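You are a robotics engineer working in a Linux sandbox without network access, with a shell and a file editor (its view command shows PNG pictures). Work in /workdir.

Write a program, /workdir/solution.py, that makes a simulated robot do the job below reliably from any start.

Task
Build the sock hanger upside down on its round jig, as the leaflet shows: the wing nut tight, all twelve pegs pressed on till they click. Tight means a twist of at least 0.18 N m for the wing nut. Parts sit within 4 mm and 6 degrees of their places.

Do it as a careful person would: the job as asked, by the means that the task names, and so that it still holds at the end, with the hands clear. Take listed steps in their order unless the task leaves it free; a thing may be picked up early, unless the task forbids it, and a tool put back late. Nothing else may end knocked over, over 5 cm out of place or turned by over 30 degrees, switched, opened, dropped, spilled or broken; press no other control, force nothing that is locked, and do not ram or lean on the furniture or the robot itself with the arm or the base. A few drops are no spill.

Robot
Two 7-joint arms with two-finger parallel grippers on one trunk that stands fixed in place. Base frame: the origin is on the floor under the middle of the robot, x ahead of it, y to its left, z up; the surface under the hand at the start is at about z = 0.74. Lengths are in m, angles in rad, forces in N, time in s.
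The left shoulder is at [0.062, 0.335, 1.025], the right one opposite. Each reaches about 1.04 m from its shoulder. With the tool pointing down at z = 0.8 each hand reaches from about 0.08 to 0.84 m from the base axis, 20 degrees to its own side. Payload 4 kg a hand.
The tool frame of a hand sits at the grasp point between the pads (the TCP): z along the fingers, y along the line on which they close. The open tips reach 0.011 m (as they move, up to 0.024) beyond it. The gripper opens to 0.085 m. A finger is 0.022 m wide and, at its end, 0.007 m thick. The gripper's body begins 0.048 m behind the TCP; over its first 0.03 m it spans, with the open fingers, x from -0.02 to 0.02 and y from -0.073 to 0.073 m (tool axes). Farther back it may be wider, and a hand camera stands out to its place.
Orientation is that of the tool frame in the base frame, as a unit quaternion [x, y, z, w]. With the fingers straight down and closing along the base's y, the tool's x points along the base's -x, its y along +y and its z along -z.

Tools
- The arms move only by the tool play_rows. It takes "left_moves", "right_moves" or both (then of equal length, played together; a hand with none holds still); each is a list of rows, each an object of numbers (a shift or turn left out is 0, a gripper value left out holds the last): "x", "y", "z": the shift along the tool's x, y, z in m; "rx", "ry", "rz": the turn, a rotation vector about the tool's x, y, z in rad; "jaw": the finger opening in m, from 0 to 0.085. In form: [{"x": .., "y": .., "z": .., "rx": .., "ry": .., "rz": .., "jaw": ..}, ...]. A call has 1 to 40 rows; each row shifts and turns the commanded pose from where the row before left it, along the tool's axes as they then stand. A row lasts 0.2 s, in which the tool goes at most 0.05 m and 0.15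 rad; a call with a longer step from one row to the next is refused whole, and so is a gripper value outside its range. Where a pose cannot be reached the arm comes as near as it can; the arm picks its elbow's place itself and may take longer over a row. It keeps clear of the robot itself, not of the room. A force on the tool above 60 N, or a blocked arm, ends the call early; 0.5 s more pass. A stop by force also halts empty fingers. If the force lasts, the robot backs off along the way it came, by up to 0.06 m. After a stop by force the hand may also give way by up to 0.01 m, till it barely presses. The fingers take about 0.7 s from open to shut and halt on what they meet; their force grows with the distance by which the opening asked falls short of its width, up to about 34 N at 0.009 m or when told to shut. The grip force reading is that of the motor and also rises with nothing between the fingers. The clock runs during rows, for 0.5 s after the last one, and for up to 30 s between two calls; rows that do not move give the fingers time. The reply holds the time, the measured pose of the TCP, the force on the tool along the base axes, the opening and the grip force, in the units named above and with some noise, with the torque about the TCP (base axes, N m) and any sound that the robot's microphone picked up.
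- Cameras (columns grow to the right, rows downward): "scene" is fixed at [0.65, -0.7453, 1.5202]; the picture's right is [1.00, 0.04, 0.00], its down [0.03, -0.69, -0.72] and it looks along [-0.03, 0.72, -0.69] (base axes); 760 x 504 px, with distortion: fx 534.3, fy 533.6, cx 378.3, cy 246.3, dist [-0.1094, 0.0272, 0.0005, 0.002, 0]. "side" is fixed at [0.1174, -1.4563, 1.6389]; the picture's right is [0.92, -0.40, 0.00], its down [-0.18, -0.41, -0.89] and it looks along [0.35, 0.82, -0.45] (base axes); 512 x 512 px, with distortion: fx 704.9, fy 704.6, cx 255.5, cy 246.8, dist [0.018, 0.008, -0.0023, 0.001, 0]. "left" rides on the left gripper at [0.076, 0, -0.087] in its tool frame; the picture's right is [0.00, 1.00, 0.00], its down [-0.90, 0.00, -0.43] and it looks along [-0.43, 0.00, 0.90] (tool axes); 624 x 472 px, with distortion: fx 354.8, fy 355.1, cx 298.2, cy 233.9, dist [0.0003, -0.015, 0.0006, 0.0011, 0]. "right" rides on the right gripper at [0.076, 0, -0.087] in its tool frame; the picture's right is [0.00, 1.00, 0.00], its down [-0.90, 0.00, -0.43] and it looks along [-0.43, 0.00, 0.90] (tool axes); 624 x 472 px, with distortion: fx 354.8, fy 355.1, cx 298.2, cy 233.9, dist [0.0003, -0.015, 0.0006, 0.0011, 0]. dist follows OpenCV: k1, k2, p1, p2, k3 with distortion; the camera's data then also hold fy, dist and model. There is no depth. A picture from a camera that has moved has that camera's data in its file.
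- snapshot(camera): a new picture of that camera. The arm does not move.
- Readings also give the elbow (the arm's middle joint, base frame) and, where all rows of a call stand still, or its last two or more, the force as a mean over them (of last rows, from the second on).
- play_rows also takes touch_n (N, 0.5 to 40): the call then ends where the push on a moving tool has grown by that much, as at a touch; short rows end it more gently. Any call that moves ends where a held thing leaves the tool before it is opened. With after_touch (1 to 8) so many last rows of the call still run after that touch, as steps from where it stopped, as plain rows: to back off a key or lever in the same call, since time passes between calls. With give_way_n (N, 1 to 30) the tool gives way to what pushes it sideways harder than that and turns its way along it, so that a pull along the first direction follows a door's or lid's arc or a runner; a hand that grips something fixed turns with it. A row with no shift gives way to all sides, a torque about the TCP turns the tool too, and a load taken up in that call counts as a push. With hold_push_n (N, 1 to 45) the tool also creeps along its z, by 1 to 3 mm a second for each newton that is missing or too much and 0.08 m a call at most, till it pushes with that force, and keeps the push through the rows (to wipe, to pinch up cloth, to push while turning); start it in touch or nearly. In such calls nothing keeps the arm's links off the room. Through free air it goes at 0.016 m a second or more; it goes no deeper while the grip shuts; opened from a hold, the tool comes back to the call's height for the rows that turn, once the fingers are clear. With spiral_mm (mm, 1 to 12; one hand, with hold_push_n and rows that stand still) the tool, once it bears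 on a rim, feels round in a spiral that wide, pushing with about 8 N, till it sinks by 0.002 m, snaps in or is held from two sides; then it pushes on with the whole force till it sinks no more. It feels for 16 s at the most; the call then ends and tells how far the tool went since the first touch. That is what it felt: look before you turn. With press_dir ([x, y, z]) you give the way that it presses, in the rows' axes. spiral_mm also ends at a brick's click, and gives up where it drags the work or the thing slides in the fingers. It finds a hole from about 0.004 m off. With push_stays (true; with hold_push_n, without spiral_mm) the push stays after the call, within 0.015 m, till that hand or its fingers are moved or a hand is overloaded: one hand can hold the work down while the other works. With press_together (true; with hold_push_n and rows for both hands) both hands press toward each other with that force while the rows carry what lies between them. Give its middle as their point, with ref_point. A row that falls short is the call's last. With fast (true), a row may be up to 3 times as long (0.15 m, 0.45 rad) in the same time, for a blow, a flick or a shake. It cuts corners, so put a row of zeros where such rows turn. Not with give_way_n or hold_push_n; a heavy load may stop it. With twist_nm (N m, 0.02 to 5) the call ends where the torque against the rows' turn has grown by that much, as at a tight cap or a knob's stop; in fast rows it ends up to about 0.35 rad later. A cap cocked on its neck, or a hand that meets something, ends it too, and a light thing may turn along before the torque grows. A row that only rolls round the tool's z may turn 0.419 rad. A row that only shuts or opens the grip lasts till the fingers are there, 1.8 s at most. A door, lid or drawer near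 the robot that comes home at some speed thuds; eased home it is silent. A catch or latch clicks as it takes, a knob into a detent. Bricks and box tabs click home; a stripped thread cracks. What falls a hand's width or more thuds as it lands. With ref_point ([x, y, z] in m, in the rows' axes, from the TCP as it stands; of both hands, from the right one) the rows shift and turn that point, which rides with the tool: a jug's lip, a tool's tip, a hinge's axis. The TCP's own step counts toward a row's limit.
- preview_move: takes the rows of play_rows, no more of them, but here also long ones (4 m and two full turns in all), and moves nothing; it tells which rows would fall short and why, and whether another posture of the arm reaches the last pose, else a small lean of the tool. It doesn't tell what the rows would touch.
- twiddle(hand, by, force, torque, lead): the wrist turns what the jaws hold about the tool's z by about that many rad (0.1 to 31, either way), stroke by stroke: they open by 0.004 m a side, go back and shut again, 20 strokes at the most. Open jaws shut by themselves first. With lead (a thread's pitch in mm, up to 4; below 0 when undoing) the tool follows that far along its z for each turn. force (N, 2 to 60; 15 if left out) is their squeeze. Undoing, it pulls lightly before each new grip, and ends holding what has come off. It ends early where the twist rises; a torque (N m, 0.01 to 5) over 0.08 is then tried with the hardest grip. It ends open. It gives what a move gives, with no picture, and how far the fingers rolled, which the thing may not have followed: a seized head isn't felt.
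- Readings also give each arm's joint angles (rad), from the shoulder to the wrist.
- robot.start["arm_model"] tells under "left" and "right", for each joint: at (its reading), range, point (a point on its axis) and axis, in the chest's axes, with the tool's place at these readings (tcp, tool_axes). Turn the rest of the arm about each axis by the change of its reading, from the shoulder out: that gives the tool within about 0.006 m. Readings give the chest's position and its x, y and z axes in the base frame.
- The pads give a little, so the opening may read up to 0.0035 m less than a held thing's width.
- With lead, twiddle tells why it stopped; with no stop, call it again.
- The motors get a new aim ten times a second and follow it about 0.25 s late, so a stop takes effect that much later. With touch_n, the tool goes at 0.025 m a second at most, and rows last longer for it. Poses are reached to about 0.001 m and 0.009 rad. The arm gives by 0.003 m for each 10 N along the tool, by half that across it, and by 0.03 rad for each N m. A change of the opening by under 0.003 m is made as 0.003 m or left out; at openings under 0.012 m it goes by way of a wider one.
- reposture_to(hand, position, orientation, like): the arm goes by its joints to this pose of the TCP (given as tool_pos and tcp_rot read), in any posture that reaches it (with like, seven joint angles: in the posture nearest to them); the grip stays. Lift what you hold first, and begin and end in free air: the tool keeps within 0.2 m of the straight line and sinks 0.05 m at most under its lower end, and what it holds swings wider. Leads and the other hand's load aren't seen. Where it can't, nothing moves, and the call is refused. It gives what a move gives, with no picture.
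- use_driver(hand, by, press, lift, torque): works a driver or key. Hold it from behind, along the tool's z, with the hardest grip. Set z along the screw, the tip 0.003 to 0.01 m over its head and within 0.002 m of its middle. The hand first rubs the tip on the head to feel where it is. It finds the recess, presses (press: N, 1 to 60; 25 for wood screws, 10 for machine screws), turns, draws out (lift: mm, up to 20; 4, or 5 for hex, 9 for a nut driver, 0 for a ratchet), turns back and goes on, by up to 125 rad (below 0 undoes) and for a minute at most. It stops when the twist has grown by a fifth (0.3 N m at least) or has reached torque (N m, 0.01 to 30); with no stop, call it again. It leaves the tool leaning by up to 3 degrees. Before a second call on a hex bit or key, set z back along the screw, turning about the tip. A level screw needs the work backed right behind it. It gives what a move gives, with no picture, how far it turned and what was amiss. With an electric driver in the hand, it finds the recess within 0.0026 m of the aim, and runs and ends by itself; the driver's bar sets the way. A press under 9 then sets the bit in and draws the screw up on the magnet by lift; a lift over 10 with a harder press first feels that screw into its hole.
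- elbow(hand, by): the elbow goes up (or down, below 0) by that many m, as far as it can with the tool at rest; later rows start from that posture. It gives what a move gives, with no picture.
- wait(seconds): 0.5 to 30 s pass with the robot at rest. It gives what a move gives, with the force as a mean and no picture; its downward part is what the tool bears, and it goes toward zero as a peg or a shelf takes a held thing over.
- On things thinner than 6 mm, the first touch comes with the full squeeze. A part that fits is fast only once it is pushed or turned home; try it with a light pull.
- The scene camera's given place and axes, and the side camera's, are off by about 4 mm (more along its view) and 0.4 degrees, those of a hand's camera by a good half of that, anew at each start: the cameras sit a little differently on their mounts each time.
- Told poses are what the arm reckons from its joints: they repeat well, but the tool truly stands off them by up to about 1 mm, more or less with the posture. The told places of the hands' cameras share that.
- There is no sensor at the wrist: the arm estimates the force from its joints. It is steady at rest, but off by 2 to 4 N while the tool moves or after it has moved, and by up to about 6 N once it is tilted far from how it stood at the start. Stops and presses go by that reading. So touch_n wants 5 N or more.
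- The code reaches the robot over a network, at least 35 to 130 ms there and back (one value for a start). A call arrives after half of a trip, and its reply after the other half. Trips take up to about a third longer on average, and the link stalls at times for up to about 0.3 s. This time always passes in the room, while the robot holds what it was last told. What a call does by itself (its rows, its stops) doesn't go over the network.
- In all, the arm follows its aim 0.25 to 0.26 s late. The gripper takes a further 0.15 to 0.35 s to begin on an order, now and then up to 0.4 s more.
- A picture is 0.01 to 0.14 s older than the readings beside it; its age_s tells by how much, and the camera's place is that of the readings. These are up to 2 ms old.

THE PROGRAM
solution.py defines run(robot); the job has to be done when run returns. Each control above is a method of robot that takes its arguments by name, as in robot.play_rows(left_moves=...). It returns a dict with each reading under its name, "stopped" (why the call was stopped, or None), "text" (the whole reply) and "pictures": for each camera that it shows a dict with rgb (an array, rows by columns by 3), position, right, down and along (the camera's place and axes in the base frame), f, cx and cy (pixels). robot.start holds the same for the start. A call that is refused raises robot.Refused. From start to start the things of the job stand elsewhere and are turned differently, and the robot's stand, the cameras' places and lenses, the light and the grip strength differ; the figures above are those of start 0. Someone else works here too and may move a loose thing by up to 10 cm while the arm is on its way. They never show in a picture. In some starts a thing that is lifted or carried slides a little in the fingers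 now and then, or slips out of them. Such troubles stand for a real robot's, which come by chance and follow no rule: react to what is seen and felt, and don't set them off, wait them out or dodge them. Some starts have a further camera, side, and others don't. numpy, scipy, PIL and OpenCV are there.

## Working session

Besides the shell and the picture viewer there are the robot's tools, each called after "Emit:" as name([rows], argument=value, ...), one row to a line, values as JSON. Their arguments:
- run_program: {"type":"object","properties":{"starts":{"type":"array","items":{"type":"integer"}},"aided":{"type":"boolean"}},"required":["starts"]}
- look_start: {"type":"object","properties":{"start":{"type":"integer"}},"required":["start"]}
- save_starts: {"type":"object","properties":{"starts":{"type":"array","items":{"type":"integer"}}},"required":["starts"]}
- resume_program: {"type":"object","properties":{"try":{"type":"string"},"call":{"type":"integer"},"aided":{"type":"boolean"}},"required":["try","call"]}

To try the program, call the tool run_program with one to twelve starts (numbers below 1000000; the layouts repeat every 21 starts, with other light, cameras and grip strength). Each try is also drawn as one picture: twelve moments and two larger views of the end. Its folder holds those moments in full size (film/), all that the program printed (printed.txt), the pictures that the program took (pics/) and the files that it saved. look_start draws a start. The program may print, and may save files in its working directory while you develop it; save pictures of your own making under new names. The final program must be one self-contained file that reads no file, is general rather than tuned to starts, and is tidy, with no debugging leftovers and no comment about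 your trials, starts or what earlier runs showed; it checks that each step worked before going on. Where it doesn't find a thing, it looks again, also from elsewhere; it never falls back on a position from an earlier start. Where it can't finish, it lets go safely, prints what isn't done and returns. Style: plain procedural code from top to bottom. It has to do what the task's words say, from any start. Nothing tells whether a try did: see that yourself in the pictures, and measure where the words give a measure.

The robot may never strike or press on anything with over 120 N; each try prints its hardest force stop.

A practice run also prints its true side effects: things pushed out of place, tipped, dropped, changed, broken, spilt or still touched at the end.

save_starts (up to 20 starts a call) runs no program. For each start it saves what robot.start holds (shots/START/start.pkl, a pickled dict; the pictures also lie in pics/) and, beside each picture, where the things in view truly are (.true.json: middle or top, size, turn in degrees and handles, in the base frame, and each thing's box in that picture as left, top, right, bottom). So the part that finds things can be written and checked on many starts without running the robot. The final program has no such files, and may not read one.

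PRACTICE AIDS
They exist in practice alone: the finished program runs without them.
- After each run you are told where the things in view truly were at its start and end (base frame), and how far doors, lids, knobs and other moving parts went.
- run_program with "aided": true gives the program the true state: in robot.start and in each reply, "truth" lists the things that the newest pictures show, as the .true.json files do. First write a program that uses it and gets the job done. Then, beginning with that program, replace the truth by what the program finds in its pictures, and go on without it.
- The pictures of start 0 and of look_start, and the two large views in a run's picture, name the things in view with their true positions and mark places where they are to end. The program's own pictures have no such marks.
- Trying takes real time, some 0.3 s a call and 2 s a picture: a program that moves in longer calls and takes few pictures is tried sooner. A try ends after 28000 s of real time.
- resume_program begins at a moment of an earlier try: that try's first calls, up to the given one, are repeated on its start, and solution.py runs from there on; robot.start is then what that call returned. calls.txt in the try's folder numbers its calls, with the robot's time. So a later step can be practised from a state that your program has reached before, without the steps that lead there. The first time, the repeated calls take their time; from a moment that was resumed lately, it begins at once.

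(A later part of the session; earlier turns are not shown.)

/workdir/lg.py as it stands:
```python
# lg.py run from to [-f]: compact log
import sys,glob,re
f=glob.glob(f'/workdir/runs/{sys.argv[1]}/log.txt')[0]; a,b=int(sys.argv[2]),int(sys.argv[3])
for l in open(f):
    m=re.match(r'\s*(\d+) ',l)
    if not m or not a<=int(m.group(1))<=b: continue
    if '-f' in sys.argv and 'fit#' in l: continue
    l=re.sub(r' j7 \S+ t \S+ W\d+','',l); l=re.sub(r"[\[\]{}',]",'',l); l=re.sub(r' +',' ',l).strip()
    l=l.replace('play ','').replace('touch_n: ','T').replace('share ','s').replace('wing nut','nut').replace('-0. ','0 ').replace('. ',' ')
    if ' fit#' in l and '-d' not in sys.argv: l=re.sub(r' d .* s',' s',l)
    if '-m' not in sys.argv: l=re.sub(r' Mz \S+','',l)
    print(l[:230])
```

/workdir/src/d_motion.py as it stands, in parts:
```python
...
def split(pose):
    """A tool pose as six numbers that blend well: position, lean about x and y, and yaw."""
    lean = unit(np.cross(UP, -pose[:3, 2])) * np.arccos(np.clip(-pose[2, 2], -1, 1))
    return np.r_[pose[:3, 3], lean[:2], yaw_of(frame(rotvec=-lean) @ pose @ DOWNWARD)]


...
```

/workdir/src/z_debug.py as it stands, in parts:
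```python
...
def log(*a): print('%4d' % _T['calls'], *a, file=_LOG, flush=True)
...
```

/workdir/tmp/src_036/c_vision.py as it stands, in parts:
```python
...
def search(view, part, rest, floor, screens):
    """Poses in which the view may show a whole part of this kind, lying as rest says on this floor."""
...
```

```bash
cd /workdir && python lg.py 038_start88 525 560 | cut -c1-260 | grep -v "hub v"; echo ...; python lg.py 038_start88 690 935 | cut -c1-260 | grep -v "hub v"
```

```text
525 r 4 612.4 48.5 902.6 146.1 -15.4 0 F -0.1 -1.9 22.0 w 11.9 q0.6/-0.2/1.3 E0.27/-0.06/1.26 heard: snap
526 r 4 612.5 48.4 902.7 146.1 -15.3 0 F -0.4 -1.4 2.7 w 11.9 q0.6/-0.2/1.3 E0.28/-0.06/1.26
526 pressed 0.7 0.8 0.2 0.8 heard: snap
526 > let_go right
527 r 1 613.5 48.5 902.7 146.1 -15.3 0 F 0.1 -1.1 2.0 w 28.0 q0.6/-0.2/1.3 E0.28/-0.06/1.26
528 r 3 606.2 53.2 932 146.1 -15.3 -0.1 F 0.0 -2.4 0.9 w 28.0 q0.6/-0.2/1.3 E0.27/-0.06/1.27
528 > is_in_place right peg
529 fit#145 v118 peg 615.5 47.1 833.7 145.7 0.4 -0.1 s0.99
529 in place True
529 > fetch right
529 > pick_up right peg
530 r 14 608.1 -249.1 867 90.8 -14.9 -0.1 F -1.0 -2.2 1.9 w 28.0 q0.8/-0.3/1.1 E0.32/-0.13/1.29
531 fit#146 v119 peg 609.3 -266.7 750.6 90.6 0 0.1 s0.77
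532 r 3 610.5 -253.4 853.4 90.4 -15 0.3 F -1.4 -1.9 0.7 w 28.0 q0.8/-0.3/1.1 E0.33/-0.13/1.28
533 r 3 608.7 -262.5 823.6 90.8 -14.9 -0.1 F -0.4 -1.6 0.8 w 28.0 q0.7/-0.4/1.0 E0.34/-0.13/1.27 T14
534 r 3 609.7 -263.4 819 90.8 -14.9 -0.1 F -0.4 -1.7 1.1 w 28.0 q0.7/-0.4/1.0 E0.34/-0.13/1.27
535 r 1 609.4 -262.9 818.6 90.8 -15.3 -0.1 F -0.2 -2.0 0.4 w 11.9 q0.7/-0.4/1.0 E0.34/-0.13/1.27
536 r 5 609.4 -263.5 837.5 90.5 -15.1 0.2 F -0.4 -2.5 0.3 w 11.9 q0.7/-0.3/1.1 E0.33/-0.14/1.28
536 > press_on right peg
536 > line_up right peg
537 r 30 714.4 -265.5 888.9 -111.1 -11.8 -3.5 F 0.9 -1.1 1.3 w 0.0 q-0.1/-0.1/1.3 E0.40/-0.35/1.27 stopped in row 26 (right hand): the held thing left the tool; the commanded pose is now the measured one
537 > note_loss
537 > let_go right
538 r 1 714.7 -265.6 888.8 -111.1 -11.9 -3.5 F 1.2 -1.0 1.2 w 28.0 q-0.1/-0.1/1.3 E0.41/-0.35/1.26
539 r 3 714.2 -272.1 919 -111.1 -11.9 -3.5 F 0.1 -0.5 2.3 w 28.0 q-0.1/-0.1/1.4 E0.40/-0.35/1.27
539 lined False
539 > look_over right
540 r 21 624.5 38.1 950.2 147.9 -22.1 -0.3 F -1.3 -1.9 0.6 w 85.1 q0.5/-0.0/1.3 E0.26/-0.06/1.28
542 r 24 682.7 -71.5 950.2 -92.3 -22.1 -0.2 F 0.7 -2.7 2.1 w 85.1 q-0.3/-0.2/1.3 E0.39/-0.29/1.29
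543 > fetch right
543 > hunt right peg
544 r 12 721 -379.5 918.6 -134.3 -21.8 -24.9 F 0.3 -2.9 1.9 w 85.1 q-0.2/-0.3/1.9 E0.44/-0.46/1.15
546 r 9 700.7 -279 952.2 -134.4 -4.9 -0.2 F -0.8 -2.7 1.1 w 85.1 q-0.0/-0.0/1.4 E0.37/-0.32/1.31
548 r 9 598.8 -255.6 918 -134.3 -22 25.4 F -1.4 -1.7 2.4 w 85.1 q0.3/0.3/0.2 E0.22/-0.26/1.41
549 scan v122 peg True missing 0 W2036
550 r 14 668.5 -282.6 918.6 -124.2 -22.2 -25 F 1.4 -3.3 2.9 w 85.1 q-0.3/-0.3/1.6 E0.41/-0.43/1.24
552 r 9 625.5 -187 952.1 -124.9 -4.9 0.1 F -0.7 -1.2 2.1 w 85.1 q-0.1/0.0/1.2 E0.32/-0.30/1.35
554 r 9 519.3 -180.2 918.4 -124.6 -21.9 24.6 F -0.8 -1.8 3.1 w 85.1 q0.4/0.5/0.1 E0.16/-0.25/1.42
555 scan v125 peg True missing 0 W2081
555 loose (p 555 -362 751 90 0.94) (p 665 -314 751 -90 0.94) (p 555 -266 751 -90 0.93) (p 665 -362 751 90 0.95) (p 610 -362 751 90 0.93) (p 555 -314 751 -89 0.86) (p 610 -314 751 -90 0.92) (p/90 635 -171 740 -64 0.8)
555 > pick_up right peg
556 r 15 555.9 -283 867.2 -90 -15 0.1 F 0.4 -1.3 2.3 w 28.0 q-0.5/0.1/0.9 E0.31/-0.43/1.35
557 fit#147 v128 peg 554.4 -265.7 750.6 -89 0 0 s0.95
558 r 3 554.7 -278.4 853 -89.3 -14.9 -0.2 F 0.6 -2.5 1.6 w 28.0 q-0.5/0.1/0.9 E0.32/-0.43/1.34
559 r 3 554.7 -269.4 823.5 -88.7 -15 0.3 F -1.1 -2.3 2.4 w 28.0 q-0.5/0.1/0.8 E0.33/-0.43/1.33 T14
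560 r 3 554.6 -269.5 819.3 -89.1 -15.3 -0.2 F -0.8 -2.7 3.4 w 28.0 q-0.5/0.1/0.8 E0.34/-0.43/1.33
...
690 fit#176 v157 peg 571.6 78.2 833.5 146.4 0.3 -0.1 s1.00
690 in place True
690 > fetch right
690 > pick_up right peg
691 r 16 555.3 -345.9 867 90.4 -15.1 0.2 F 0.1 -1.2 2.1 w 28.0 q0.6/-0.1/0.9 E0.30/-0.21/1.34
692 fit#177 v158 peg 554.6 -362.3 750.6 89.7 0 0 s0.95
693 r 3 554.8 -349.6 853.5 89.6 -15 -0.3 F -0.6 -1.6 2.3 w 28.0 q0.6/-0.1/0.9 E0.31/-0.21/1.34
694 r 3 554.6 -357.4 823 89.8 -14.5 0 F -0.2 -0.1 1.5 w 28.0 q0.6/-0.2/0.8 E0.33/-0.21/1.33 T14
695 r 3 555.1 -358.9 819.1 89.8 -15.3 0.3 F 1.3 -1.0 1.2 w 28.0 q0.6/-0.2/0.8 E0.33/-0.21/1.32
696 r 1 555.1 -358.9 819.1 89.8 -15.3 0.3 F 1.1 -1.0 0.9 w 11.9 q0.6/-0.2/0.8 E0.33/-0.21/1.32
697 r 5 554.2 -359 838.1 89.6 -15 -0.2 F -1.0 -1.0 0.5 w 11.9 q0.6/-0.1/0.8 E0.32/-0.21/1.33
697 > press_on right peg
697 > line_up right peg
698 r 29 724.9 -359.9 843.6 -92.8 -15 0.2 F 0.3 -1.5 1.9 w 11.9 q-0.5/0.2/1.3 E0.41/-0.45/1.22
699 r 11 677.9 -137.6 940.9 -92.8 -14.9 -0.2 F 0.9 -1.1 2.7 w 11.9 q-0.5/0.1/1.3 E0.39/-0.34/1.29
700 fit#178 v159 peg held 677.6 -134.2 872.5 -92.7 -0.3 -0.2 s0.97
701 r 5 675.4 -137.3 921.6 -93.6 -15.2 0.2 F 0.4 -2.7 2.7 w 11.9 q-0.5/0.1/1.2 E0.39/-0.34/1.29
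702 fit#179 v160 peg held 675.6 -133.9 853.5 -93.6 -0.2 0.1 s1.00
702 lined True 0.1 19.9 0.2
703 r 7 675.9 -136.9 908.6 -93.5 -15.3 0.4 F -0.7 -2.9 12.3 w 11.9 q-0.5/0.1/1.2 E0.39/-0.34/1.28
704 r 4 676.1 -136.8 907.2 -93.5 -15.1 0.2 F -0.4 -3.1 16.2 w 11.9 q-0.5/0.1/1.2 E0.39/-0.34/1.28
705 r 4 676.3 -136.9 903.2 -93.5 -15.3 0.4 F 0.0 -3.0 16.7 w 11.9 q-0.5/0.1/1.2 E0.39/-0.34/1.28 heard: snap
706 r 4 676.6 -136.8 903.4 -93.7 -15.2 0.1 F 1.0 -2.7 2.7 w 11.9 q-0.5/0.1/1.2 E0.39/-0.34/1.28
706 pressed 1.3 1.4 0.1 1.4 heard: snap
706 > let_go right
707 r 1 676.5 -136.9 903.3 -93.7 -15.2 0.1 F 1.1 -2.8 2.2 w 28.0 q-0.5/0.1/1.2 E0.39/-0.34/1.28
708 r 3 676.4 -144.9 931.8 -93.7 -15.3 0.2 F -0.6 -1.3 1.5 w 28.0 q-0.5/0.1/1.3 E0.39/-0.34/1.29
708 > is_in_place right peg
709 fit#180 v161 peg 676.5 -133.4 833.7 -93.6 0.3 -0.1 s0.98
709 in place True
709 > fetch right
709 > drag right peg
710 r 31 631.2 -176.4 825.9 89.6 -4.8 -8.7 F 1.3 -1.8 2.6 w 0.0 q0.4/-0.2/0.8 E0.33/-0.18/1.31
711 fit#181 v162 peg 666.1 -156.3 746.9 -64.3 0 91 s0.62
712 r 3 638.3 -179.1 781.7 89.7 -4.9 -8.2 F -0.3 -1.3 1.9 w 0.0 q0.3/-0.2/0.8 E0.35/-0.17/1.29 T14
713 r 7 639.6 -179.1 777 89.6 -5 -9 F 0.9 -0.7 2.9 w 0.0 q0.3/-0.2/0.7 E0.35/-0.17/1.28 T6 stopped in row 6 (right hand): the force on the tool changed by as much as was asked; the commanded pose now lies on the rows line as far a
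714 r 11 579.4 -179.5 776 89.6 -5 -9 F -0.1 -1.9 3.6 w 0.0 q0.4/-0.2/0.6 E0.32/-0.17/1.31
715 r 4 571.9 -174.9 825.3 89.6 -5 -9.1 F 0.9 -1.3 1.4 w 0.0 q0.4/-0.2/0.7 E0.29/-0.17/1.34
715 > note_loss peg
715 > hunt right peg
716 r 19 473.2 -225.9 918.5 157.1 -21.6 -25.1 F -1.0 -1.2 4.2 w 85.1 q-0.6/-0.6/0.1 E0.16/-0.38/1.43
718 r 9 557.1 -162.7 951.9 157.3 -5.2 0.2 F -0.3 -2.4 1.7 w 85.1 q0.0/0.1/1.1 E0.26/-0.25/1.39
720 r 9 542 -59.4 919.4 157.3 -22.1 24.6 F -0.7 -1.1 1.1 w 85.1 q0.2/0.4/1.5 E0.27/-0.09/1.30
721 scan v163 peg True missing 0 W2672
721 loose (p/90 602 -179 740 -67 0.74)
721 > pick_up right peg
722 r 24 605.5 -190.8 809.5 -127.1 -29.7 -0.3 F 0.7 -1.6 2.8 w 36.7 q-0.6/0.0/0.3 E0.35/-0.44/1.31
723 fit#182 v166 peg 633.7 -165.4 747 -67.1 0 91 s0.66
724 r 3 611.6 -185.1 796.8 -126.9 -30.2 0.2 F -0.4 -1.9 2.3 w 36.7 q-0.6/0.0/0.2 E0.36/-0.44/1.30
725 r 3 621 -172.6 769.5 -127.3 -29.7 -0.3 F 0.1 -3.0 2.5 w 36.7 q-0.5/0.1/0.2 E0.38/-0.42/1.28 T14
726 r 3 621.4 -171.2 767.4 -126.9 -30.1 0.1 F 0.1 -2.4 1.5 w 36.7 q-0.5/0.1/0.2 E0.38/-0.42/1.28
727 r 1 622.2 -166.7 772.5 -126.9 -30.5 0.1 F -0.5 2.4 11.0 w 20.3 q-0.5/0.1/0.2 E0.38/-0.42/1.28
728 r 5 620.9 -174.9 779.8 -127.5 -29.5 -0.1 F -0.7 -0.8 4.4 w 17.1 q-0.5/0.0/0.2 E0.37/-0.42/1.29
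728 > put_down right peg
729 r 10 619.7 -175.3 834.1 -127.5 -29.4 0 F -0.7 -1.8 2.8 w 0.0 q-0.6/0.0/0.3 E0.34/-0.42/1.32 stopped in row 2 (right hand): the held thing left the tool; the commanded pose is now the measured one
729 > note_loss
729 > let_go right
730 r 1 619.8 -175.5 834.2 -127.5 -29.5 -0.1 F -0.4 -1.9 3.0 w 36.7 q-0.6/0.0/0.3 E0.34/-0.42/1.32
731 r 3 610.5 -187.5 860.3 -127.5 -29.5 -0.1 F -0.3 -2.3 2.5 w 36.7 q-0.6/0.0/0.4 E0.32/-0.43/1.34
731 > hunt right peg
732 r 16 515.3 -225.9 918.6 155.6 -22 -24.6 F -0.2 -2.2 2.8 w 85.1 q-0.4/-0.5/0.1 E0.18/-0.37/1.43
734 r 9 602 -167 953.1 155.4 -5.1 -0.3 F 0.3 -1.2 2.6 w 85.1 q0.1/-0.0/1.2 E0.29/-0.24/1.36
736 r 9 590.9 -61.2 922.5 155.2 -22 24.3 F 0.2 0.1 6.8 w 85.1 q0.3/0.3/1.5 E0.30/-0.08/1.26
737 scan v167 peg True missing 0 W2724
737 loose (p/90 634 -160 740 88 0.84)
737 > pick_up right peg
738 r 20 576 -181.3 808.4 -151.5 -29.1 0.1 F -0.7 -2.6 2.5 w 32.9 q-0.2/0.1/-0.0 E0.32/-0.33/1.36
739 fit#183 v170 peg 600 -159.1 747 88.5 0 91 s0.88
740 r 3 584.3 -175.7 799.1 -151.4 -30.1 0.3 F -1.2 -2.0 3.0 w 32.9 q-0.2/0.1/-0.1 E0.33/-0.32/1.35
741 r 3 597 -167 771.5 -151.4 -30.1 0.3 F 0.2 -1.5 2.8 w 32.9 q-0.2/0.1/-0.1 E0.35/-0.31/1.33 T14
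742 r 3 599.3 -166.5 768.6 -151.7 -30.2 -0.3 F -0.7 -1.4 3.0 w 32.9 q-0.2/0.1/-0.1 E0.36/-0.32/1.32
743 r 1 599.2 -166.5 768.7 -151.7 -30.2 -0.3 F 0.4 -2.9 3.2 w 0.0 q-0.2/0.1/-0.1 E0.36/-0.32/1.32
743 > note_loss
743 > let_go right
744 r 1 599.2 -166.5 768.6 -151.7 -30.2 -0.3 F 0.3 -2.5 3.0 w 32.9 q-0.2/0.1/-0.1 E0.36/-0.32/1.32
745 r 3 586.6 -174.3 794.6 -151.7 -30.2 -0.3 F 0.1 -1.0 2.9 w 32.9 q-0.2/0.1/-0.1 E0.33/-0.33/1.34
745 > hunt right peg
746 r 11 555.3 -273.2 919.4 -162.8 -21.8 -25 F 0.7 -1.9 3.3 w 85.1 q-0.7/-0.2/0.7 E0.25/-0.50/1.36
748 r 9 581.1 -173 951.6 -163.2 -5.1 -0.1 F 0.4 -0.8 3.1 w 85.1 q-0.3/0.2/1.1 E0.29/-0.31/1.37
750 r 9 502.8 -101.1 918.9 -163.2 -21.9 24.7 F -1.0 -2.0 3.3 w 85.1 q-0.1/0.8/0.9 E0.21/-0.19/1.39
751 scan v171 peg True missing 0 W2823
752 r 13 585.5 -233 919.1 -159.6 -21.9 -24.6 F 1.3 -1.9 2.7 w 85.1 q-0.9/0.0/0.7 E0.28/-0.51/1.33
754 elbo r 0 585.5 -232.9 919.3 -159.6 -21.8 -24.6 F 0.1 -3.1 3.4 w 85.1 q0.0/-0.7/0.9 E0.29/-0.36/1.38 hand: right by: 0.2 right hand out of reach approached as far as the arm can: row 1
755 r 9 605 -130.4 952.4 -160.1 -5.2 -0.4 F -0.7 -3.0 2.2 w 85.1 q0.3/-0.2/1.2 E0.29/-0.21/1.36
757 r 9 523.8 -64.3 918 -159.7 -22 25 F -0.3 -2.0 2.3 w 85.1 q0.7/0.2/0.8 E0.15/-0.09/1.36
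758 scan v174 peg True missing 1 W2854
759 r 12 540.9 -376.2 964.3 -172.2 -21.9 -24.8 F 0.5 -2.6 3.6 w 85.1 q0.1/-0.7/1.0 E0.22/-0.41/1.40
761 r 9 592.4 -258.6 1001.3 -172.5 -4.9 -0.1 F 0.4 -1.9 2.9 w 85.1 q0.5/-0.3/1.2 E0.26/-0.25/1.39
763 r 9 511 -158.4 964 -172.2 -21.8 25.1 F -0.3 -0.9 1.9 w 85.1 q0.8/0.3/0.9 E0.13/-0.13/1.39
764 scan v177 peg True missing 0 W2886
765 r 14 585.4 -232.6 918.7 -160 -22.2 -25.1 F -0.5 -3.2 3.0 w 85.1 q-0.1/-0.7/0.9 E0.29/-0.38/1.37
767 r 9 605.5 -130.2 951.5 -159.8 -4.9 -0.2 F 0.9 -2.1 3.0 w 85.1 q0.2/-0.1/1.2 E0.29/-0.22/1.36
769 r 9 523.4 -64.3 918.5 -159.4 -21.9 25.4 F -0.5 -0.9 1.3 w 85.1 q0.5/0.4/0.8 E0.16/-0.11/1.37
770 scan v180 peg True missing 1 W2916
771 r 13 658.9 -98.2 970.9 -152 -22 -25.1 F -0.3 -2.3 2.4 w 85.1 q-0.2/-0.5/1.1 E0.34/-0.33/1.34
773 r 9 662.4 -9 1002.7 -151.8 -5 -0.1 F 0.3 -2.3 3.3 w 85.1 q0.1/-0.1/1.6 E0.36/-0.16/1.27
775 r 9 586.4 37.7 972 -151.8 -21.9 25 F -0.8 -0.7 2.2 w 85.1 q0.4/0.3/1.0 E0.20/-0.08/1.33
776 scan v183 peg True missing 1 W2944
777 r 15 747.9 -357.3 962.9 -173 -22 -25.1 F 0.5 -2.9 3.3 w 85.1 q-0.2/-0.5/1.2 E0.36/-0.44/1.30
779 r 9 756.5 -244.3 1001.3 -173.1 -5.1 0 F 1.2 -2.0 1.3 w 85.1 q0.1/-0.1/1.8 E0.43/-0.29/1.22
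781 r 9 722.8 -137.1 963.5 -172.7 -21.7 25 F -1.8 -1.7 1.5 w 85.1 q0.4/0.2/1.2 E0.32/-0.13/1.29
782 scan v186 peg True missing 1 W2970
783 r 15 585.4 -540.8 963.3 169.4 -22.1 -25.1 F -0.9 -2.8 3.7 w 85.1 q-0.2/-0.5/1.0 E0.22/-0.50/1.37
785 r 9 672.4 -444.9 1001.3 169.4 -5.1 0 F -0.1 -3.1 2.4 w 85.1 q0.1/-0.1/1.4 E0.34/-0.38/1.34
787 r 9 627 -323.7 964.8 169 -21.8 24.7 F -0.7 -1.4 1.5 w 85.1 q0.4/0.4/1.0 E0.27/-0.21/1.37
788 scan v189 peg True missing 0 W2996
789 r 17 585.3 -233.5 917.3 -159.6 -21.9 -24.9 F 0.0 -2.0 3.6 w 85.1 q-0.4/-0.5/0.8 E0.29/-0.42/1.37
791 r 9 606.4 -130.3 952.6 -160.1 -4.9 0 F -0.3 -1.8 2.2 w 85.1 q-0.0/0.0/1.2 E0.30/-0.25/1.36
793 r 9 523.8 -64.2 918.6 -159.6 -22.1 24.9 F -2.1 -2.4 2.1 w 85.1 q0.3/0.6/0.8 E0.19/-0.13/1.37
794 scan v192 peg True missing 1 W3025
795 r 24 537.1 -194.2 950.4 79.7 25 -24.7 F -0.2 -1.6 3.7 w 85.1 q-0.0/-0.8/0.3 E0.17/-0.32/1.43
797 r 9 632.8 -285.6 927 80.1 42.1 -0.2 F 0.6 -3.2 3.0 w 85.1 q0.0/-0.8/1.2 E0.34/-0.42/1.33
799 r 9 660.1 -227.6 950.3 80 25.1 24.9 F 0.3 -1.4 2.3 w 85.1 q-0.6/0.0/2.1 E0.46/-0.38/1.15
800 scan v195 peg True missing 0 W3055
800 loose (p/90 623 -123 740 171 0.83)
800 > drag right peg
801 r 17 583.5 -179.1 818.7 66.1 51.7 -12.8 F -1.4 -1.9 3.9 w 0.0 q-1.0/-0.2/-0.3 E0.33/-0.60/1.19
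802 fit#184 v198 peg 618.7 -155.7 747 171.3 0 91 s0.91
803 r 4 620 -136.4 780.1 66.1 51.7 -12.8 F -1.1 -1.8 3.4 w 0.0 q-1.0/-0.1/-0.3 E0.38/-0.56/1.16 T14
804 r 7 620.1 -135.8 775.9 66.3 51.8 -13.2 F -0.9 -2.0 6.3 w 0.0 q-1.0/-0.1/-0.3 E0.39/-0.57/1.15 T6 stopped in row 5 (right hand): the force on the tool changed by as much as was asked; the commanded pose now lies on the rows lin
805 r 7 597.3 -154.1 775.9 67.1 52.2 -13.4 F 1.7 -1.0 8.5 w 0.0 q-1.0/-0.1/-0.3 E0.37/-0.59/1.15
806 r 4 570.8 -186.5 804.1 66.8 51.7 -13.2 F -1.9 -1.1 4.1 w 0.0 q-1.0/-0.1/-0.3 E0.33/-0.61/1.18
806 > note_loss peg
806 > hunt right peg
807 elbo r 0 570.8 -186.1 803.8 66.8 51.7 -13.2 F -0.5 -2.8 3.8 w 0.0 q-0.3/1.0/-0.7 E0.36/-0.44/1.29 hand: right by: 0.2 right hand out of reach approached as far as the arm can: row 1
808 r 36 640.1 -253.1 918.5 -121.2 -22.3 -25.3 F 0.1 -2.4 3.7 w 84.7 q-1.9/1.1/1.8 E0.43/-0.53/1.07
810 elbo r 0 639.9 -252.8 918.8 -121.2 -22.3 -25.3 F 1.1 -2.2 2.7 w 84.7 q-0.3/-0.3/1.5 E0.40/-0.42/1.26 hand: right by: 0.2
811 r 9 590.4 -159.5 951.5 -120.8 -4.9 0.4 F 0.3 -2.0 3.2 w 84.7 q-0.1/0.0/1.1 E0.30/-0.28/1.37
813 r 9 485.2 -159.7 919.7 -121 -21.9 24.5 F -1.7 -1.0 3.6 w 84.7 q0.4/0.5/0.1 E0.14/-0.25/1.43
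814 scan v199 peg True missing 0 W3124
814 loose (p/91 606 -140 740 172 0.76)
814 > drag right peg
815 r 33 605.8 -168.5 832.6 57 23.9 14.7 F 0.3 -2.9 3.9 w 0.0 q0.4/-0.9/1.1 E0.37/-0.26/1.30
816 fit#185 v202 peg 600.9 -173.3 747 171.5 0 91 s0.77
817 r 4 606.2 -138.9 784.3 57 23.9 14.7 F 0.3 -2.4 2.9 w 0.0 q0.3/-1.0/1.0 E0.39/-0.24/1.28 T14
818 r 8 606.2 -138.8 778.4 56.5 24.1 14.9 F 0.6 -2.4 3.7 w 0.0 q0.3/-1.0/1.0 E0.39/-0.24/1.27 T6 stopped in row 7 (right hand): the force on the tool changed by as much as was asked; the commanded pose now lies on the rows line as
819 r 7 578.6 -148.4 777.1 56.5 24.2 14.9 F 1.1 -1.8 4.2 w 0.0 q0.3/-1.0/0.9 E0.38/-0.25/1.29
820 r 4 577.9 -173.2 820.9 56.5 24.2 14.9 F 0.6 -2.2 2.8 w 0.0 q0.4/-0.9/1.0 E0.36/-0.26/1.31
820 > note_loss peg
820 > hunt right peg
821 r 23 477.9 -208.1 918.9 159.4 -22 -25.3 F -0.6 -2.5 4.1 w 85.1 q-0.3/-1.1/0.2 E0.16/-0.34/1.43
823 r 9 559.9 -142.5 950.8 159 -5.1 0.2 F 0.3 -2.2 3.1 w 85.1 q0.4/-0.2/1.1 E0.25/-0.19/1.38
825 r 9 540.5 -39.5 919.1 159.3 -21.9 24.9 F -0.2 -0.5 1.5 w 85.1 q0.6/0.1/1.4 E0.23/-0.04/1.27
826 scan v203 peg True missing 0 W3191
826 loose (p/90 611 -143 740 172 0.82)
826 > drag right peg
827 r 24 586 -157.6 831.7 62.9 23.9 -14.8 F -1.4 -1.8 3.6 w 0.0 q0.3/-1.2/0.3 E0.29/-0.23/1.37
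828 fit#186 v206 peg 605.9 -176.8 746.9 172.1 0 91 s0.93
829 r 4 611.7 -142.3 783.2 63.4 24.1 -15 F -1.0 -1.6 4.3 w 0.0 q0.1/-1.5/0.2 E0.33/-0.24/1.33 T14
830 r 7 612 -142.7 778.5 63.5 24.3 -15.3 F -1.3 -1.5 5.2 w 0.0 q0.1/-1.6/0.2 E0.34/-0.24/1.33 T6 stopped in row 6 (right hand): the force on the tool changed by as much as was asked; the commanded pose now lies on the rows line as
831 r 11 552.5 -143.5 777.1 63.5 24.3 -15.3 F -0.7 -1.7 3.1 w 0.0 q0.3/-2.1/0.3 E0.31/-0.20/1.34
832 r 4 531.3 -155.3 821.2 63.5 24.3 -15.3 F -1.2 -2.4 4.5 w 0.0 q0.1/-1.9/0.2 E0.27/-0.25/1.38
832 > note_loss peg
832 > hunt right peg
833 r 27 514.1 -252.9 918.5 -159 -21.8 -24.9 F 0.4 -1.0 4.9 w 85.1 q0.1/-0.8/0.9 E0.25/-0.36/1.40
835 r 9 532.7 -149.9 952.1 -159.1 -5.1 -0.2 F -0.3 -1.7 3.4 w 85.1 q0.4/-0.3/1.1 E0.23/-0.21/1.39
837 r 9 450.2 -85.3 918.7 -159.1 -22 25 F -0.5 -1.4 3.1 w 85.1 q0.8/0.2/0.7 E0.09/-0.10/1.38
838 scan v207 peg True missing 0 W3257
839 r 12 560.7 -252.7 918.6 -161 -22 -25.2 F 1.0 -2.4 3.2 w 85.1 q-0.1/-0.7/0.9 E0.27/-0.39/1.38
841 r 9 582.7 -149.6 951.5 -160.9 -5.1 0 F 0.1 -2.8 3.8 w 85.1 q0.2/-0.1/1.1 E0.28/-0.24/1.37
843 r 9 502.1 -82.4 918.7 -160.8 -21.7 25.2 F 0.5 -1.9 3.3 w 85.1 q0.5/0.4/0.8 E0.16/-0.12/1.38
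844 scan v210 peg True missing 0 W3288
844 loose (p/91 601 -143 740 172 0.66)
844 > pick_up right peg
845 r 24 602.9 -179.8 809.4 -82.8 -30.1 -0.2 F 0.1 -2.9 2.7 w 35.3 q-0.4/-0.2/0.9 E0.39/-0.41/1.27
846 fit#187 v213 peg 595.9 -176.8 746.9 172 0 91 s0.71
846 > pick_up right peg
847 r 10 604.8 -197.4 800.9 -82.6 -44.9 0.3 F -0.6 -3.8 3.3 w 31.1 q-0.5/-0.4/1.0 E0.40/-0.48/1.22
848 fit#188 v214 peg 596.2 -176.8 746.9 172.1 0 91 s0.81
848 > pick_up right peg
849 r 9 609.5 -183.5 805.5 -83.3 -45.1 -0.3 F 0.6 -4.0 4.3 w 31.1 q-0.5/-0.4/1.0 E0.40/-0.47/1.22
850 fit#189 v215 peg 596.1 -176.9 746.9 172.1 0 91 s0.75
850 > pick_up right peg
851 r 20 562.1 -174.9 791.8 -127.8 -60.2 -0.1 F 0.7 -3.4 3.6 w 27.3 q-1.3/-0.7/-0.5 E0.29/-0.68/0.99
852 fit#190 v216 peg 596.5 -177.1 747.1 172.4 0 91 s0.85
852 > pick_up right peg
853 elbo r 0 562.6 -175.7 792.2 -127.7 -60.1 0.1 F -1.2 -1.8 4.5 w 27.3 q-0.7/0.8/-0.5 E0.35/-0.58/1.19 hand: right by: 0.2
854 r 15 582.6 -193.1 799.1 -112.8 -44.9 -0.2 F -0.1 -4.5 3.9 w 35.3 q-1.2/0.9/0.4 E0.33/-0.63/1.15
855 fit#191 v217 peg 596.5 -176.8 746.9 172.3 0 91 s0.65
855 > drag right peg
856 elbo r 0 583.2 -193 799.7 -112.8 -44.9 -0.2 F 0.1 -2.3 3.4 w 35.3 q-0.5/-1.1/0.5 E0.35/-0.48/1.28 hand: right by: 0.2 right hand out of reach approached as far as the arm can: row 1
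857 r 39 602 -151.1 826 60.2 -3.7 9.3 F 0.8 -2.7 2.3 w 0.0 q0.7/-0.6/1.4 E0.36/-0.14/1.25
858 fit#192 v218 peg 596.2 -177.2 747 171.9 0 91 s0.74
859 r 4 594.1 -149.9 781 60.2 -3.7 9.3 F 0.6 -3.3 4.2 w 0.0 q0.7/-0.6/1.3 E0.37/-0.13/1.23 T14
860 r 7 594.7 -148.9 776.8 60.2 -2.9 9.4 F 2.2 -2.4 5.0 w 0.0 q0.6/-0.7/1.3 E0.37/-0.14/1.23 T6 stopped in row 7 (right hand): the force on the tool changed by as much as was asked; the commanded pose now lies on the rows line as 
861 r 7 564.8 -149.4 775 60.2 -2.9 9.4 F 1.4 -2.1 2.8 w 0.0 q0.6/-0.7/1.2 E0.35/-0.13/1.25
862 r 4 572.9 -151.6 824.2 60.2 -2.9 9.4 F 1.6 -2.4 1.7 w 0.0 q0.7/-0.6/1.3 E0.34/-0.14/1.27
862 > note_loss peg
862 > change_hands
863 r 23 420.3 -396.2 1054.2 179.8 -0.2 0 F 0.0 -1.9 2.7 w 84.7 q0.4/-0.1/1.3 E0.12/-0.32/1.44
863 > fetch left
863 > hunt left peg
864 l 19 455.3 -159.8 918.9 137.2 -21.9 -24.9 F 0.2 0.1 -1.9 w 85.1 q-0.2/0.8/1.1 E0.21/0.08/1.33
866 l 9 557.6 -128.4 952.4 137.1 -5 0.1 F -1.8 -0.5 -0.4 w 85.1 q-0.4/0.4/1.5 E0.35/0.14/1.27
868 l 9 578.7 -25.7 918.4 137.3 -21.7 24.7 F -1.3 0.2 0.7 w 85.1 q-0.8/0.1/0.9 E0.39/0.35/1.29
869 scan v219 peg True missing 0 W3407
869 loose (p/91 606 -144 740 168 0.79)
869 > drag left peg
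870 elbo l 0 578.6 -26.1 918.2 137.3 -21.7 24.7 F -1.3 0.3 -0.2 w 85.1 q-0.4/-0.4/0.9 E0.35/0.29/1.32 hand: left by: 0.2 left hand out of reach approached as far as the arm can: row 1
871 l 27 582.9 -158.6 829.5 -116.7 -23.7 15 F -0.6 -1.1 -0.3 w 0.0 q0.6/-0.0/1.2 E0.24/-0.02/1.18
872 fit#193 v222 peg 598.3 -178.4 747.1 167.5 0 91 s0.67
873 l 4 606.4 -143.9 782.3 -116.9 -24 14.6 F 0.2 -1.1 -0.6 w 0.0 q0.6/-0.1/1.2 E0.26/-0.02/1.15 T14
874 l 7 607.4 -145.1 778.3 -116.7 -23.7 15.2 F -0.5 -0.3 -0.6 w 0.0 q0.6/-0.1/1.1 E0.25/-0.02/1.15 T6 stopped in row 7 (left hand): the force on the tool changed by as much as was asked; the commanded pose now lies on the rows lin
875 l 11 551 -124.6 776.2 -116.6 -23.7 15.2 F -1.0 -0.9 -2.4 w 0.0 q0.6/-0.1/1.0 E0.20/-0.03/1.19
876 l 4 530.5 -136.1 820.7 -116.6 -23.7 15.2 F -0.3 -0.4 -3.2 w 0.0 q0.6/-0.1/1.0 E0.18/-0.02/1.22
876 > note_loss peg
876 > hunt left peg
877 l 15 465 -196.1 917.7 177.1 -22.2 -24.9 F 0.5 -0.4 -1.0 w 84.7 q0.5/0.1/1.8 E0.21/-0.04/1.15
879 l 9 530.7 -122.6 952.3 177.5 -4.9 0.2 F 0.9 -0.9 -0.6 w 84.7 q0.3/-0.1/1.4 E0.27/0.09/1.30
881 l 9 480.7 -28.4 919.3 177 -21.8 24.5 F 0.2 -1.0 0.3 w 84.7 q-0.1/-0.5/0.3 E0.21/0.24/1.41
882 scan v223 peg True missing 0 W3454
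883 l 12 498.8 -174.2 917.8 178.8 -22.3 -25 F 1.0 -1.1 -1.2 w 84.7 q0.1/0.5/1.8 E0.25/-0.02/1.16
885 l 9 582.9 -141.4 951.8 178.8 -5 0.3 F 0.0 -0.9 -0.3 w 84.7 q-0.2/0.2/1.6 E0.34/0.09/1.22
887 l 9 530.8 -49.8 918.4 178.8 -21.7 24.6 F -1.4 0.4 -1.4 w 84.7 q-0.4/0.2/0.3 E0.28/0.27/1.38
888 scan v226 peg True missing 0 W3486
888 loose (p/91 602 -142 740 168 0.62)
888 > drag left peg
889 l 26 579.8 -155.2 829 63.3 23.8 -14.9 F 0.2 -2.0 -2.1 w 0.0 q-0.4/0.9/1.3 E0.32/0.05/1.19
890 fit#194 v229 peg 595.1 -174.8 747 168 0 91 s0.85
891 l 4 603.6 -141.6 783 63.3 23.8 -14.9 F -0.6 -0.3 -1.9 w 0.0 q-0.4/0.9/1.3 E0.34/0.05/1.16 T14
892 l 7 603.2 -142.6 777.9 63.3 24.1 -14.9 F 0.3 -0.1 3.4 w 0.0 q-0.4/0.9/1.3 E0.34/0.05/1.16 T6
893 l 11 545.7 -122 772.3 63.2 24.1 -14.7 F -0.6 0.2 -2.6 w 0.0 q-0.4/0.9/1.2 E0.32/0.06/1.21
894 l 4 525 -133.2 816.7 63.2 24.1 -14.7 F 0.2 -0.4 -1.9 w 0.0 q-0.4/0.9/1.2 E0.31/0.06/1.23
894 > note_loss peg
894 > hunt left peg
895 l 16 446.8 -59.7 918.8 96.8 -22.1 -25 F -0.7 -0.1 -1.2 w 84.7 q-0.2/0.9/0.3 E0.20/0.22/1.41
897 l 9 544.6 -101.1 951.7 97.3 -5 -0.2 F -0.8 1.1 0.6 w 84.7 q-0.6/0.5/1.4 E0.36/0.18/1.28
899 l 9 617 -31.8 917.9 97.1 -22 25.1 F -1.3 0.5 -0.6 w 84.7 q-0.8/0.2/1.9 E0.45/0.22/1.13
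900 scan v230 peg True missing 0 W3528
900 loose (p/95 579 -133 740 73 0.77)
900 > pick_up left peg
901 l 11 574.4 -146 819.4 73.1 -15 0.2 F -1.2 0.9 -0.6 w 25.5 q-0.7/0.4/1.2 E0.42/0.18/1.19
902 fit#195 v233 peg 568.5 -165.8 752.1 73.1 -85 179.5 s0.86
903 l 3 574.1 -149.7 804.5 72.8 -14.7 -0.2 F -0.8 0.9 -0.4 w 25.5 q-0.7/0.4/1.2 E0.42/0.17/1.18
904 l 3 570.5 -158.7 775.1 73.1 -15 0.2 F -1.3 1.7 -0.2 w 25.5 q-0.7/0.5/1.1 E0.42/0.17/1.16 T14
905 l 3 571.2 -158.9 771.2 72.9 -15.4 -0.2 F -0.1 0.9 0.3 w 25.5 q-0.7/0.5/1.1 E0.42/0.17/1.16
906 l 1 571.5 -160.1 771.3 72.9 -15.5 -0.3 F -0.2 1.3 -0.1 w 13.6 q-0.7/0.5/1.1 E0.42/0.17/1.16
907 l 5 558.4 -175.8 789.2 73 -15.2 0.2 F -0.2 1.0 -0.8 w 13.6 q-0.7/0.4/1.1 E0.41/0.15/1.17
907 > put_down left peg
908 l 19 726.9 297.9 944 103.5 -14.7 -0.3 F -1.0 -0.6 -0.5 w 13.6 q-0.7/0.3/1.4 E0.40/0.43/1.25
909 l 6 729.6 296.6 785.2 102.9 -15.1 0 F -0.1 1.2 0.7 w 13.6 q-0.6/0.4/1.1 E0.43/0.45/1.19
910 l 3 729.5 296.3 771.3 102.9 -15.1 0 F -0.4 0.3 1.8 w 13.6 q-0.6/0.4/1.1 E0.43/0.45/1.19 T14
910 > let_go left
911 l 1 730 297.2 770.2 102.9 -15.1 0.2 F -0.7 0.7 0.1 w 26.2 q-0.6/0.4/1.1 E0.43/0.45/1.19
912 l 3 728.4 303.9 799.9 102.9 -15.1 0 F -1.5 1.0 0.0 w 26.2 q-0.6/0.4/1.1 E0.42/0.45/1.20
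912 > note_loss peg
912 > hunt left peg
913 l 17 609.5 302.3 918.4 139.3 -21.8 -25 F 0.4 -0.1 -1.3 w 85.1 q-0.0/0.8/0.3 E0.23/0.31/1.41
915 l 9 709.6 336.8 951.1 139.8 -5.2 -0.1 F -0.1 0.6 -2.0 w 85.1 q-0.4/0.3/1.4 E0.38/0.40/1.29
917 l 9 717.2 435.5 918.8 139 -21.6 25.1 F 0.0 1.5 0.3 w 85.1 q-0.6/0.0/1.9 E0.43/0.50/1.12
918 scan v234 peg True missing 0 W3577
918 loose (p/94 722 324 740 102 0.9)
918 > pick_up left peg
919 l 13 709.4 385.4 799 102.9 -44.8 0.1 F -0.2 0.0 1.4 w 29.7 q-0.8/-0.0/1.2 E0.37/0.59/1.14
920 fit#196 v237 peg 729.9 290.5 752.1 102.3 -85 -179.4 s0.62
921 l 3 711.5 373.5 789.3 102.9 -44.8 0.1 F 0.4 0.7 0.6 w 29.7 q-0.8/-0.0/1.1 E0.37/0.59/1.13
922 l 3 716.5 351.2 768.1 103 -45.4 0 F 0.1 0.6 -0.3 w 29.7 q-0.8/-0.0/1.1 E0.38/0.58/1.12 T14
923 l 3 716.5 348.7 764.6 102.9 -44.8 0.1 F -0.5 0.8 -0.7 w 29.7 q-0.8/-0.0/1.1 E0.38/0.58/1.12
924 l 1 716.5 348.8 764.7 102.9 -44.8 0.1 F 0.0 1.3 -0.5 w 11.9 q-0.8/-0.0/1.1 E0.38/0.58/1.12
925 l 5 716.4 348.7 782.6 102.9 -44.8 0.1 F -0.3 0.1 0.5 w 11.9 q-0.8/-0.0/1.1 E0.38/0.58/1.13
925 > put_down left peg
926 l 22 711.3 311 836.5 43.6 50.2 -0.4 F 1.3 -0.1 -2.9 w 11.9 q0.5/1.1/0.5 E0.33/0.13/1.27
927 l 3 710.8 311.2 813.1 42.8 49.8 0 F 1.0 -1.1 -1.7 w 11.9 q0.5/1.1/0.4 E0.34/0.12/1.26
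928 l 3 711.2 311.2 797.5 42.9 49.9 -0.2 F 1.0 -1.5 -1.6 w 11.9 q0.5/1.1/0.4 E0.35/0.11/1.24 T14
928 > let_go left
929 l 1 711.3 311.2 797.6 42.9 49.9 -0.2 F 1.0 -1.5 -1.6 w 30.1 q0.5/1.1/0.4 E0.35/0.11/1.24
930 l 3 694.3 295.5 816.7 42.9 49.8 -0.1 F 0.6 -0.3 -3.0 w 30.1 q0.5/1.1/0.4 E0.33/0.11/1.26
930 > pick_up left peg
931 l 34 711.7 311.5 856.6 -136.9 -15.3 -0.3 F -0.7 0.3 -1.4 w 26.9 q0.6/-0.3/0.9 E0.37/0.20/1.28
932 fit#197 v238 peg 723.6 322.1 740.1 -138.2 0 0 s0.64
933 l 3 715.7 314.1 842.8 -138.3 -14.8 0 F 0.2 1.0 -1.2 w 26.9 q0.6/-0.3/0.9 E0.38/0.21/1.27
934 l 3 719.2 319.7 812.4 -138.3 -14.8 0 F -0.2 0.0 -1.2 w 26.9 q0.5/-0.3/0.9 E0.39/0.21/1.26 T14
935 l 3 722.1 319.6 808.8 -138.2 -15.3 0.2 F -0.4 -0.9 -1.8 w 26.9 q0.5/-0.3/0.9 E0.39/0.21/1.26
```

```bash
cd /workdir && cat > tmp/t61.py <<'EOF'
import glob,re,sys
sys.path.insert(0,'/workdir')
import numpy as np
from scipy.spatial.transform import Rotation as R
DOWN=np.diag([-1.,1,-1])
rows=[]
for d in sorted(glob.glob('runs/03[78]_start*')):
    for l in open(d+'/log.txt'):
        m=re.search(r'(play|elbo) (\w) (\d+) \[([^\]]*)\].* E([-\d.]+)/([-\d.]+)/([-\d.]+)',l)
        if not m or m.group(1)=='elbo': continue
        p=[float(x) for x in m.group(4).split()]
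        E=np.array([float(m.group(k)) for k in (5,6,7)])
        Rm=R.from_euler('ZYX',[p[3],-p[4],p[5]],degrees=True).as_matrix()@DOWN
        s=1 if m.group(2)=='l' else -1
        S=np.array([0.062,0.335*s,1.025]); W=np.array(p[:3])/1000-0.3095*Rm[:,2]
        dd=np.linalg.norm(W-S); u=(W-S)/dd
        a=(0.42**2-0.314**2+dd**2)/(2*dd); r=np.sqrt(max(0.42**2-a*a,0))
        v=-Rm[:,2]; v=v-u*(v@u); v/=np.linalg.norm(v)
        P=S+a*u+r*v
        rows.append((s*E[1],s*P[1],s*W[1],np.linalg.norm(E-S),np.linalg.norm(E-W),d[5:],l.split()[0],m.group(2),[round(x) for x in p]))
print(len(rows),np.median([r[3] for r in rows]),np.median([r[4] for r in rows]))
e=np.array([r[0]-r[1] for r in rows]); print('err',np.percentile(e,[0,1,10,50,90,99,100]).round(2))
for r in sorted(rows,key=lambda r:-max(r[0],r[1]))[:60]: print('%.2f %.2f w%.2f'%r[:3],*r[5:])
EOF
python tmp/t61.py
```

```text
6823 0.42039743101022886 0.3145371141171934
err [-0.23 -0.1  -0.04  0.01  0.04  0.09  0.18]
0.68 0.69 w0.60 038_start93 151 l [700, 375, 770, 125, -60, 0]
0.68 0.65 w0.39 038_start88 851 r [562, -175, 792, -128, -60, 0]
0.67 0.68 w0.58 038_start93 148 l [708, 357, 775, 124, -60, 0]
0.67 0.68 w0.58 038_start93 147 l [707, 358, 796, 124, -60, 0]
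0.67 0.68 w0.58 038_start93 150 l [708, 358, 762, 125, -60, 1]
0.67 0.68 w0.58 038_start93 149 l [708, 358, 762, 125, -60, 0]
0.60 0.65 w0.61 038_start92 158 l [714, 352, 775, 110, -60, 0]
0.64 0.62 w0.62 038_start97 224 r [730, -424, 786, -117, -45, 0]
0.58 0.64 w0.58 038_start92 154 l [722, 328, 797, 110, -60, 0]
0.59 0.64 w0.58 038_start92 157 l [723, 328, 761, 109, -60, 0]
0.58 0.64 w0.58 038_start92 156 l [723, 328, 762, 110, -60, 0]
0.58 0.64 w0.58 038_start92 155 l [722, 327, 776, 110, -60, 0]
0.63 0.57 w0.39 038_start88 854 r [583, -193, 799, -113, -45, 0]
0.63 0.61 w0.60 038_start97 220 r [739, -405, 808, -117, -45, 0]
0.63 0.61 w0.60 038_start97 221 r [741, -406, 780, -117, -45, 0]
0.63 0.61 w0.60 038_start97 222 r [740, -405, 766, -117, -45, 0]
0.63 0.61 w0.60 038_start97 223 r [740, -405, 766, -117, -45, 0]
0.62 0.57 w0.54 038_start92 574 r [612, -353, 859, -89, -38, 0]
0.62 0.57 w0.54 038_start92 576 r [610, -345, 846, -90, -38, 0]
0.62 0.57 w0.52 038_start92 577 r [610, -325, 822, -90, -38, 0]
0.62 0.57 w0.51 038_start92 578 r [611, -322, 818, -90, -38, 0]
0.62 0.57 w0.51 038_start92 579 r [611, -322, 818, -90, -38, 0]
0.62 0.55 w0.51 038_start92 595 r [557, -348, 863, -89, -32, 0]
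0.62 0.56 w0.51 038_start92 597 r [556, -340, 848, -89, -32, 0]
0.62 0.55 w0.49 038_start92 598 r [555, -323, 823, -89, -32, 0]
0.62 0.55 w0.48 038_start92 599 r [555, -321, 819, -88, -32, 0]
0.62 0.55 w0.48 038_start92 600 r [555, -321, 819, -89, -32, 0]
0.62 0.55 w0.49 038_start92 601 r [556, -321, 838, -89, -32, 0]
0.60 0.62 w0.53 038_start93 676 r [704, -368, 800, -131, -45, 0]
0.60 0.62 w0.53 038_start93 678 r [711, -361, 789, -130, -45, 0]
0.52 0.62 w0.58 038_start95 699 r [712, -358, 816, 73, 50, 0]
0.60 0.61 w0.58 037_start84 174 l [709, 375, 786, 113, -45, 0]
0.61 0.60 w0.38 038_start88 806 r [571, -186, 804, 67, 52, -13]
0.61 0.57 w0.51 038_start92 580 r [610, -322, 836, -90, -38, 0]
0.51 0.61 w0.56 038_start95 698 r [719, -336, 796, 73, 50, 0]
0.51 0.61 w0.56 038_start95 697 r [719, -336, 798, 73, 50, 0]
0.60 0.61 w0.64 038_start94 155 r [760, -387, 861, -107, -60, 0]
0.51 0.60 w0.56 038_start95 696 r [719, -335, 813, 73, 50, 0]
0.59 0.60 w0.51 038_start93 679 r [725, -343, 768, -131, -45, 0]
0.60 0.60 w0.56 037_start84 173 l [717, 356, 764, 113, -45, 0]
0.60 0.60 w0.56 037_start84 171 l [718, 355, 780, 113, -45, 0]
0.60 0.60 w0.56 037_start84 172 l [717, 355, 766, 113, -45, 0]
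0.59 0.60 w0.56 037_start84 170 l [716, 356, 800, 113, -45, 0]
0.60 0.60 w0.67 038_start94 159 r [755, -412, 772, -107, -60, 0]
0.59 0.60 w0.51 038_start93 681 r [727, -340, 766, -131, -45, 0]
0.59 0.60 w0.50 038_start93 680 r [727, -340, 766, -130, -45, 0]
0.50 0.60 w0.56 038_start95 695 r [719, -334, 837, 73, 50, 0]
0.59 0.60 w0.51 038_start93 682 r [728, -340, 784, -131, -45, 0]
0.60 0.59 w0.37 038_start88 801 r [584, -179, 819, 66, 52, -13]
0.60 0.60 w0.65 038_start94 156 r [761, -388, 773, -106, -60, 0]
0.59 0.60 w0.64 038_start94 158 r [761, -388, 760, -106, -60, 0]
0.59 0.60 w0.60 038_start88 919 l [709, 385, 799, 103, -45, 0]
0.59 0.60 w0.65 038_start94 157 r [762, -388, 760, -106, -60, 0]
0.59 0.59 w0.59 038_start88 921 l [712, 374, 789, 103, -45, 0]
0.58 0.59 w0.59 038_start94 127 l [718, 376, 785, 104, -45, 0]
0.50 0.59 w0.65 038_start88 783 r [585, -541, 963, 169, -22, -25]
0.53 0.59 w0.65 038_start96 477 r [587, -543, 965, 169, -22, -25]
0.59 0.58 w0.35 038_start88 805 r [597, -154, 776, 67, 52, -13]
0.45 0.59 w0.65 038_start96 1004 r [585, -542, 965, 169, -22, -25]
0.48 0.59 w0.65 038_start96 819 r [584, -542, 967, 169, -22, -25]
```

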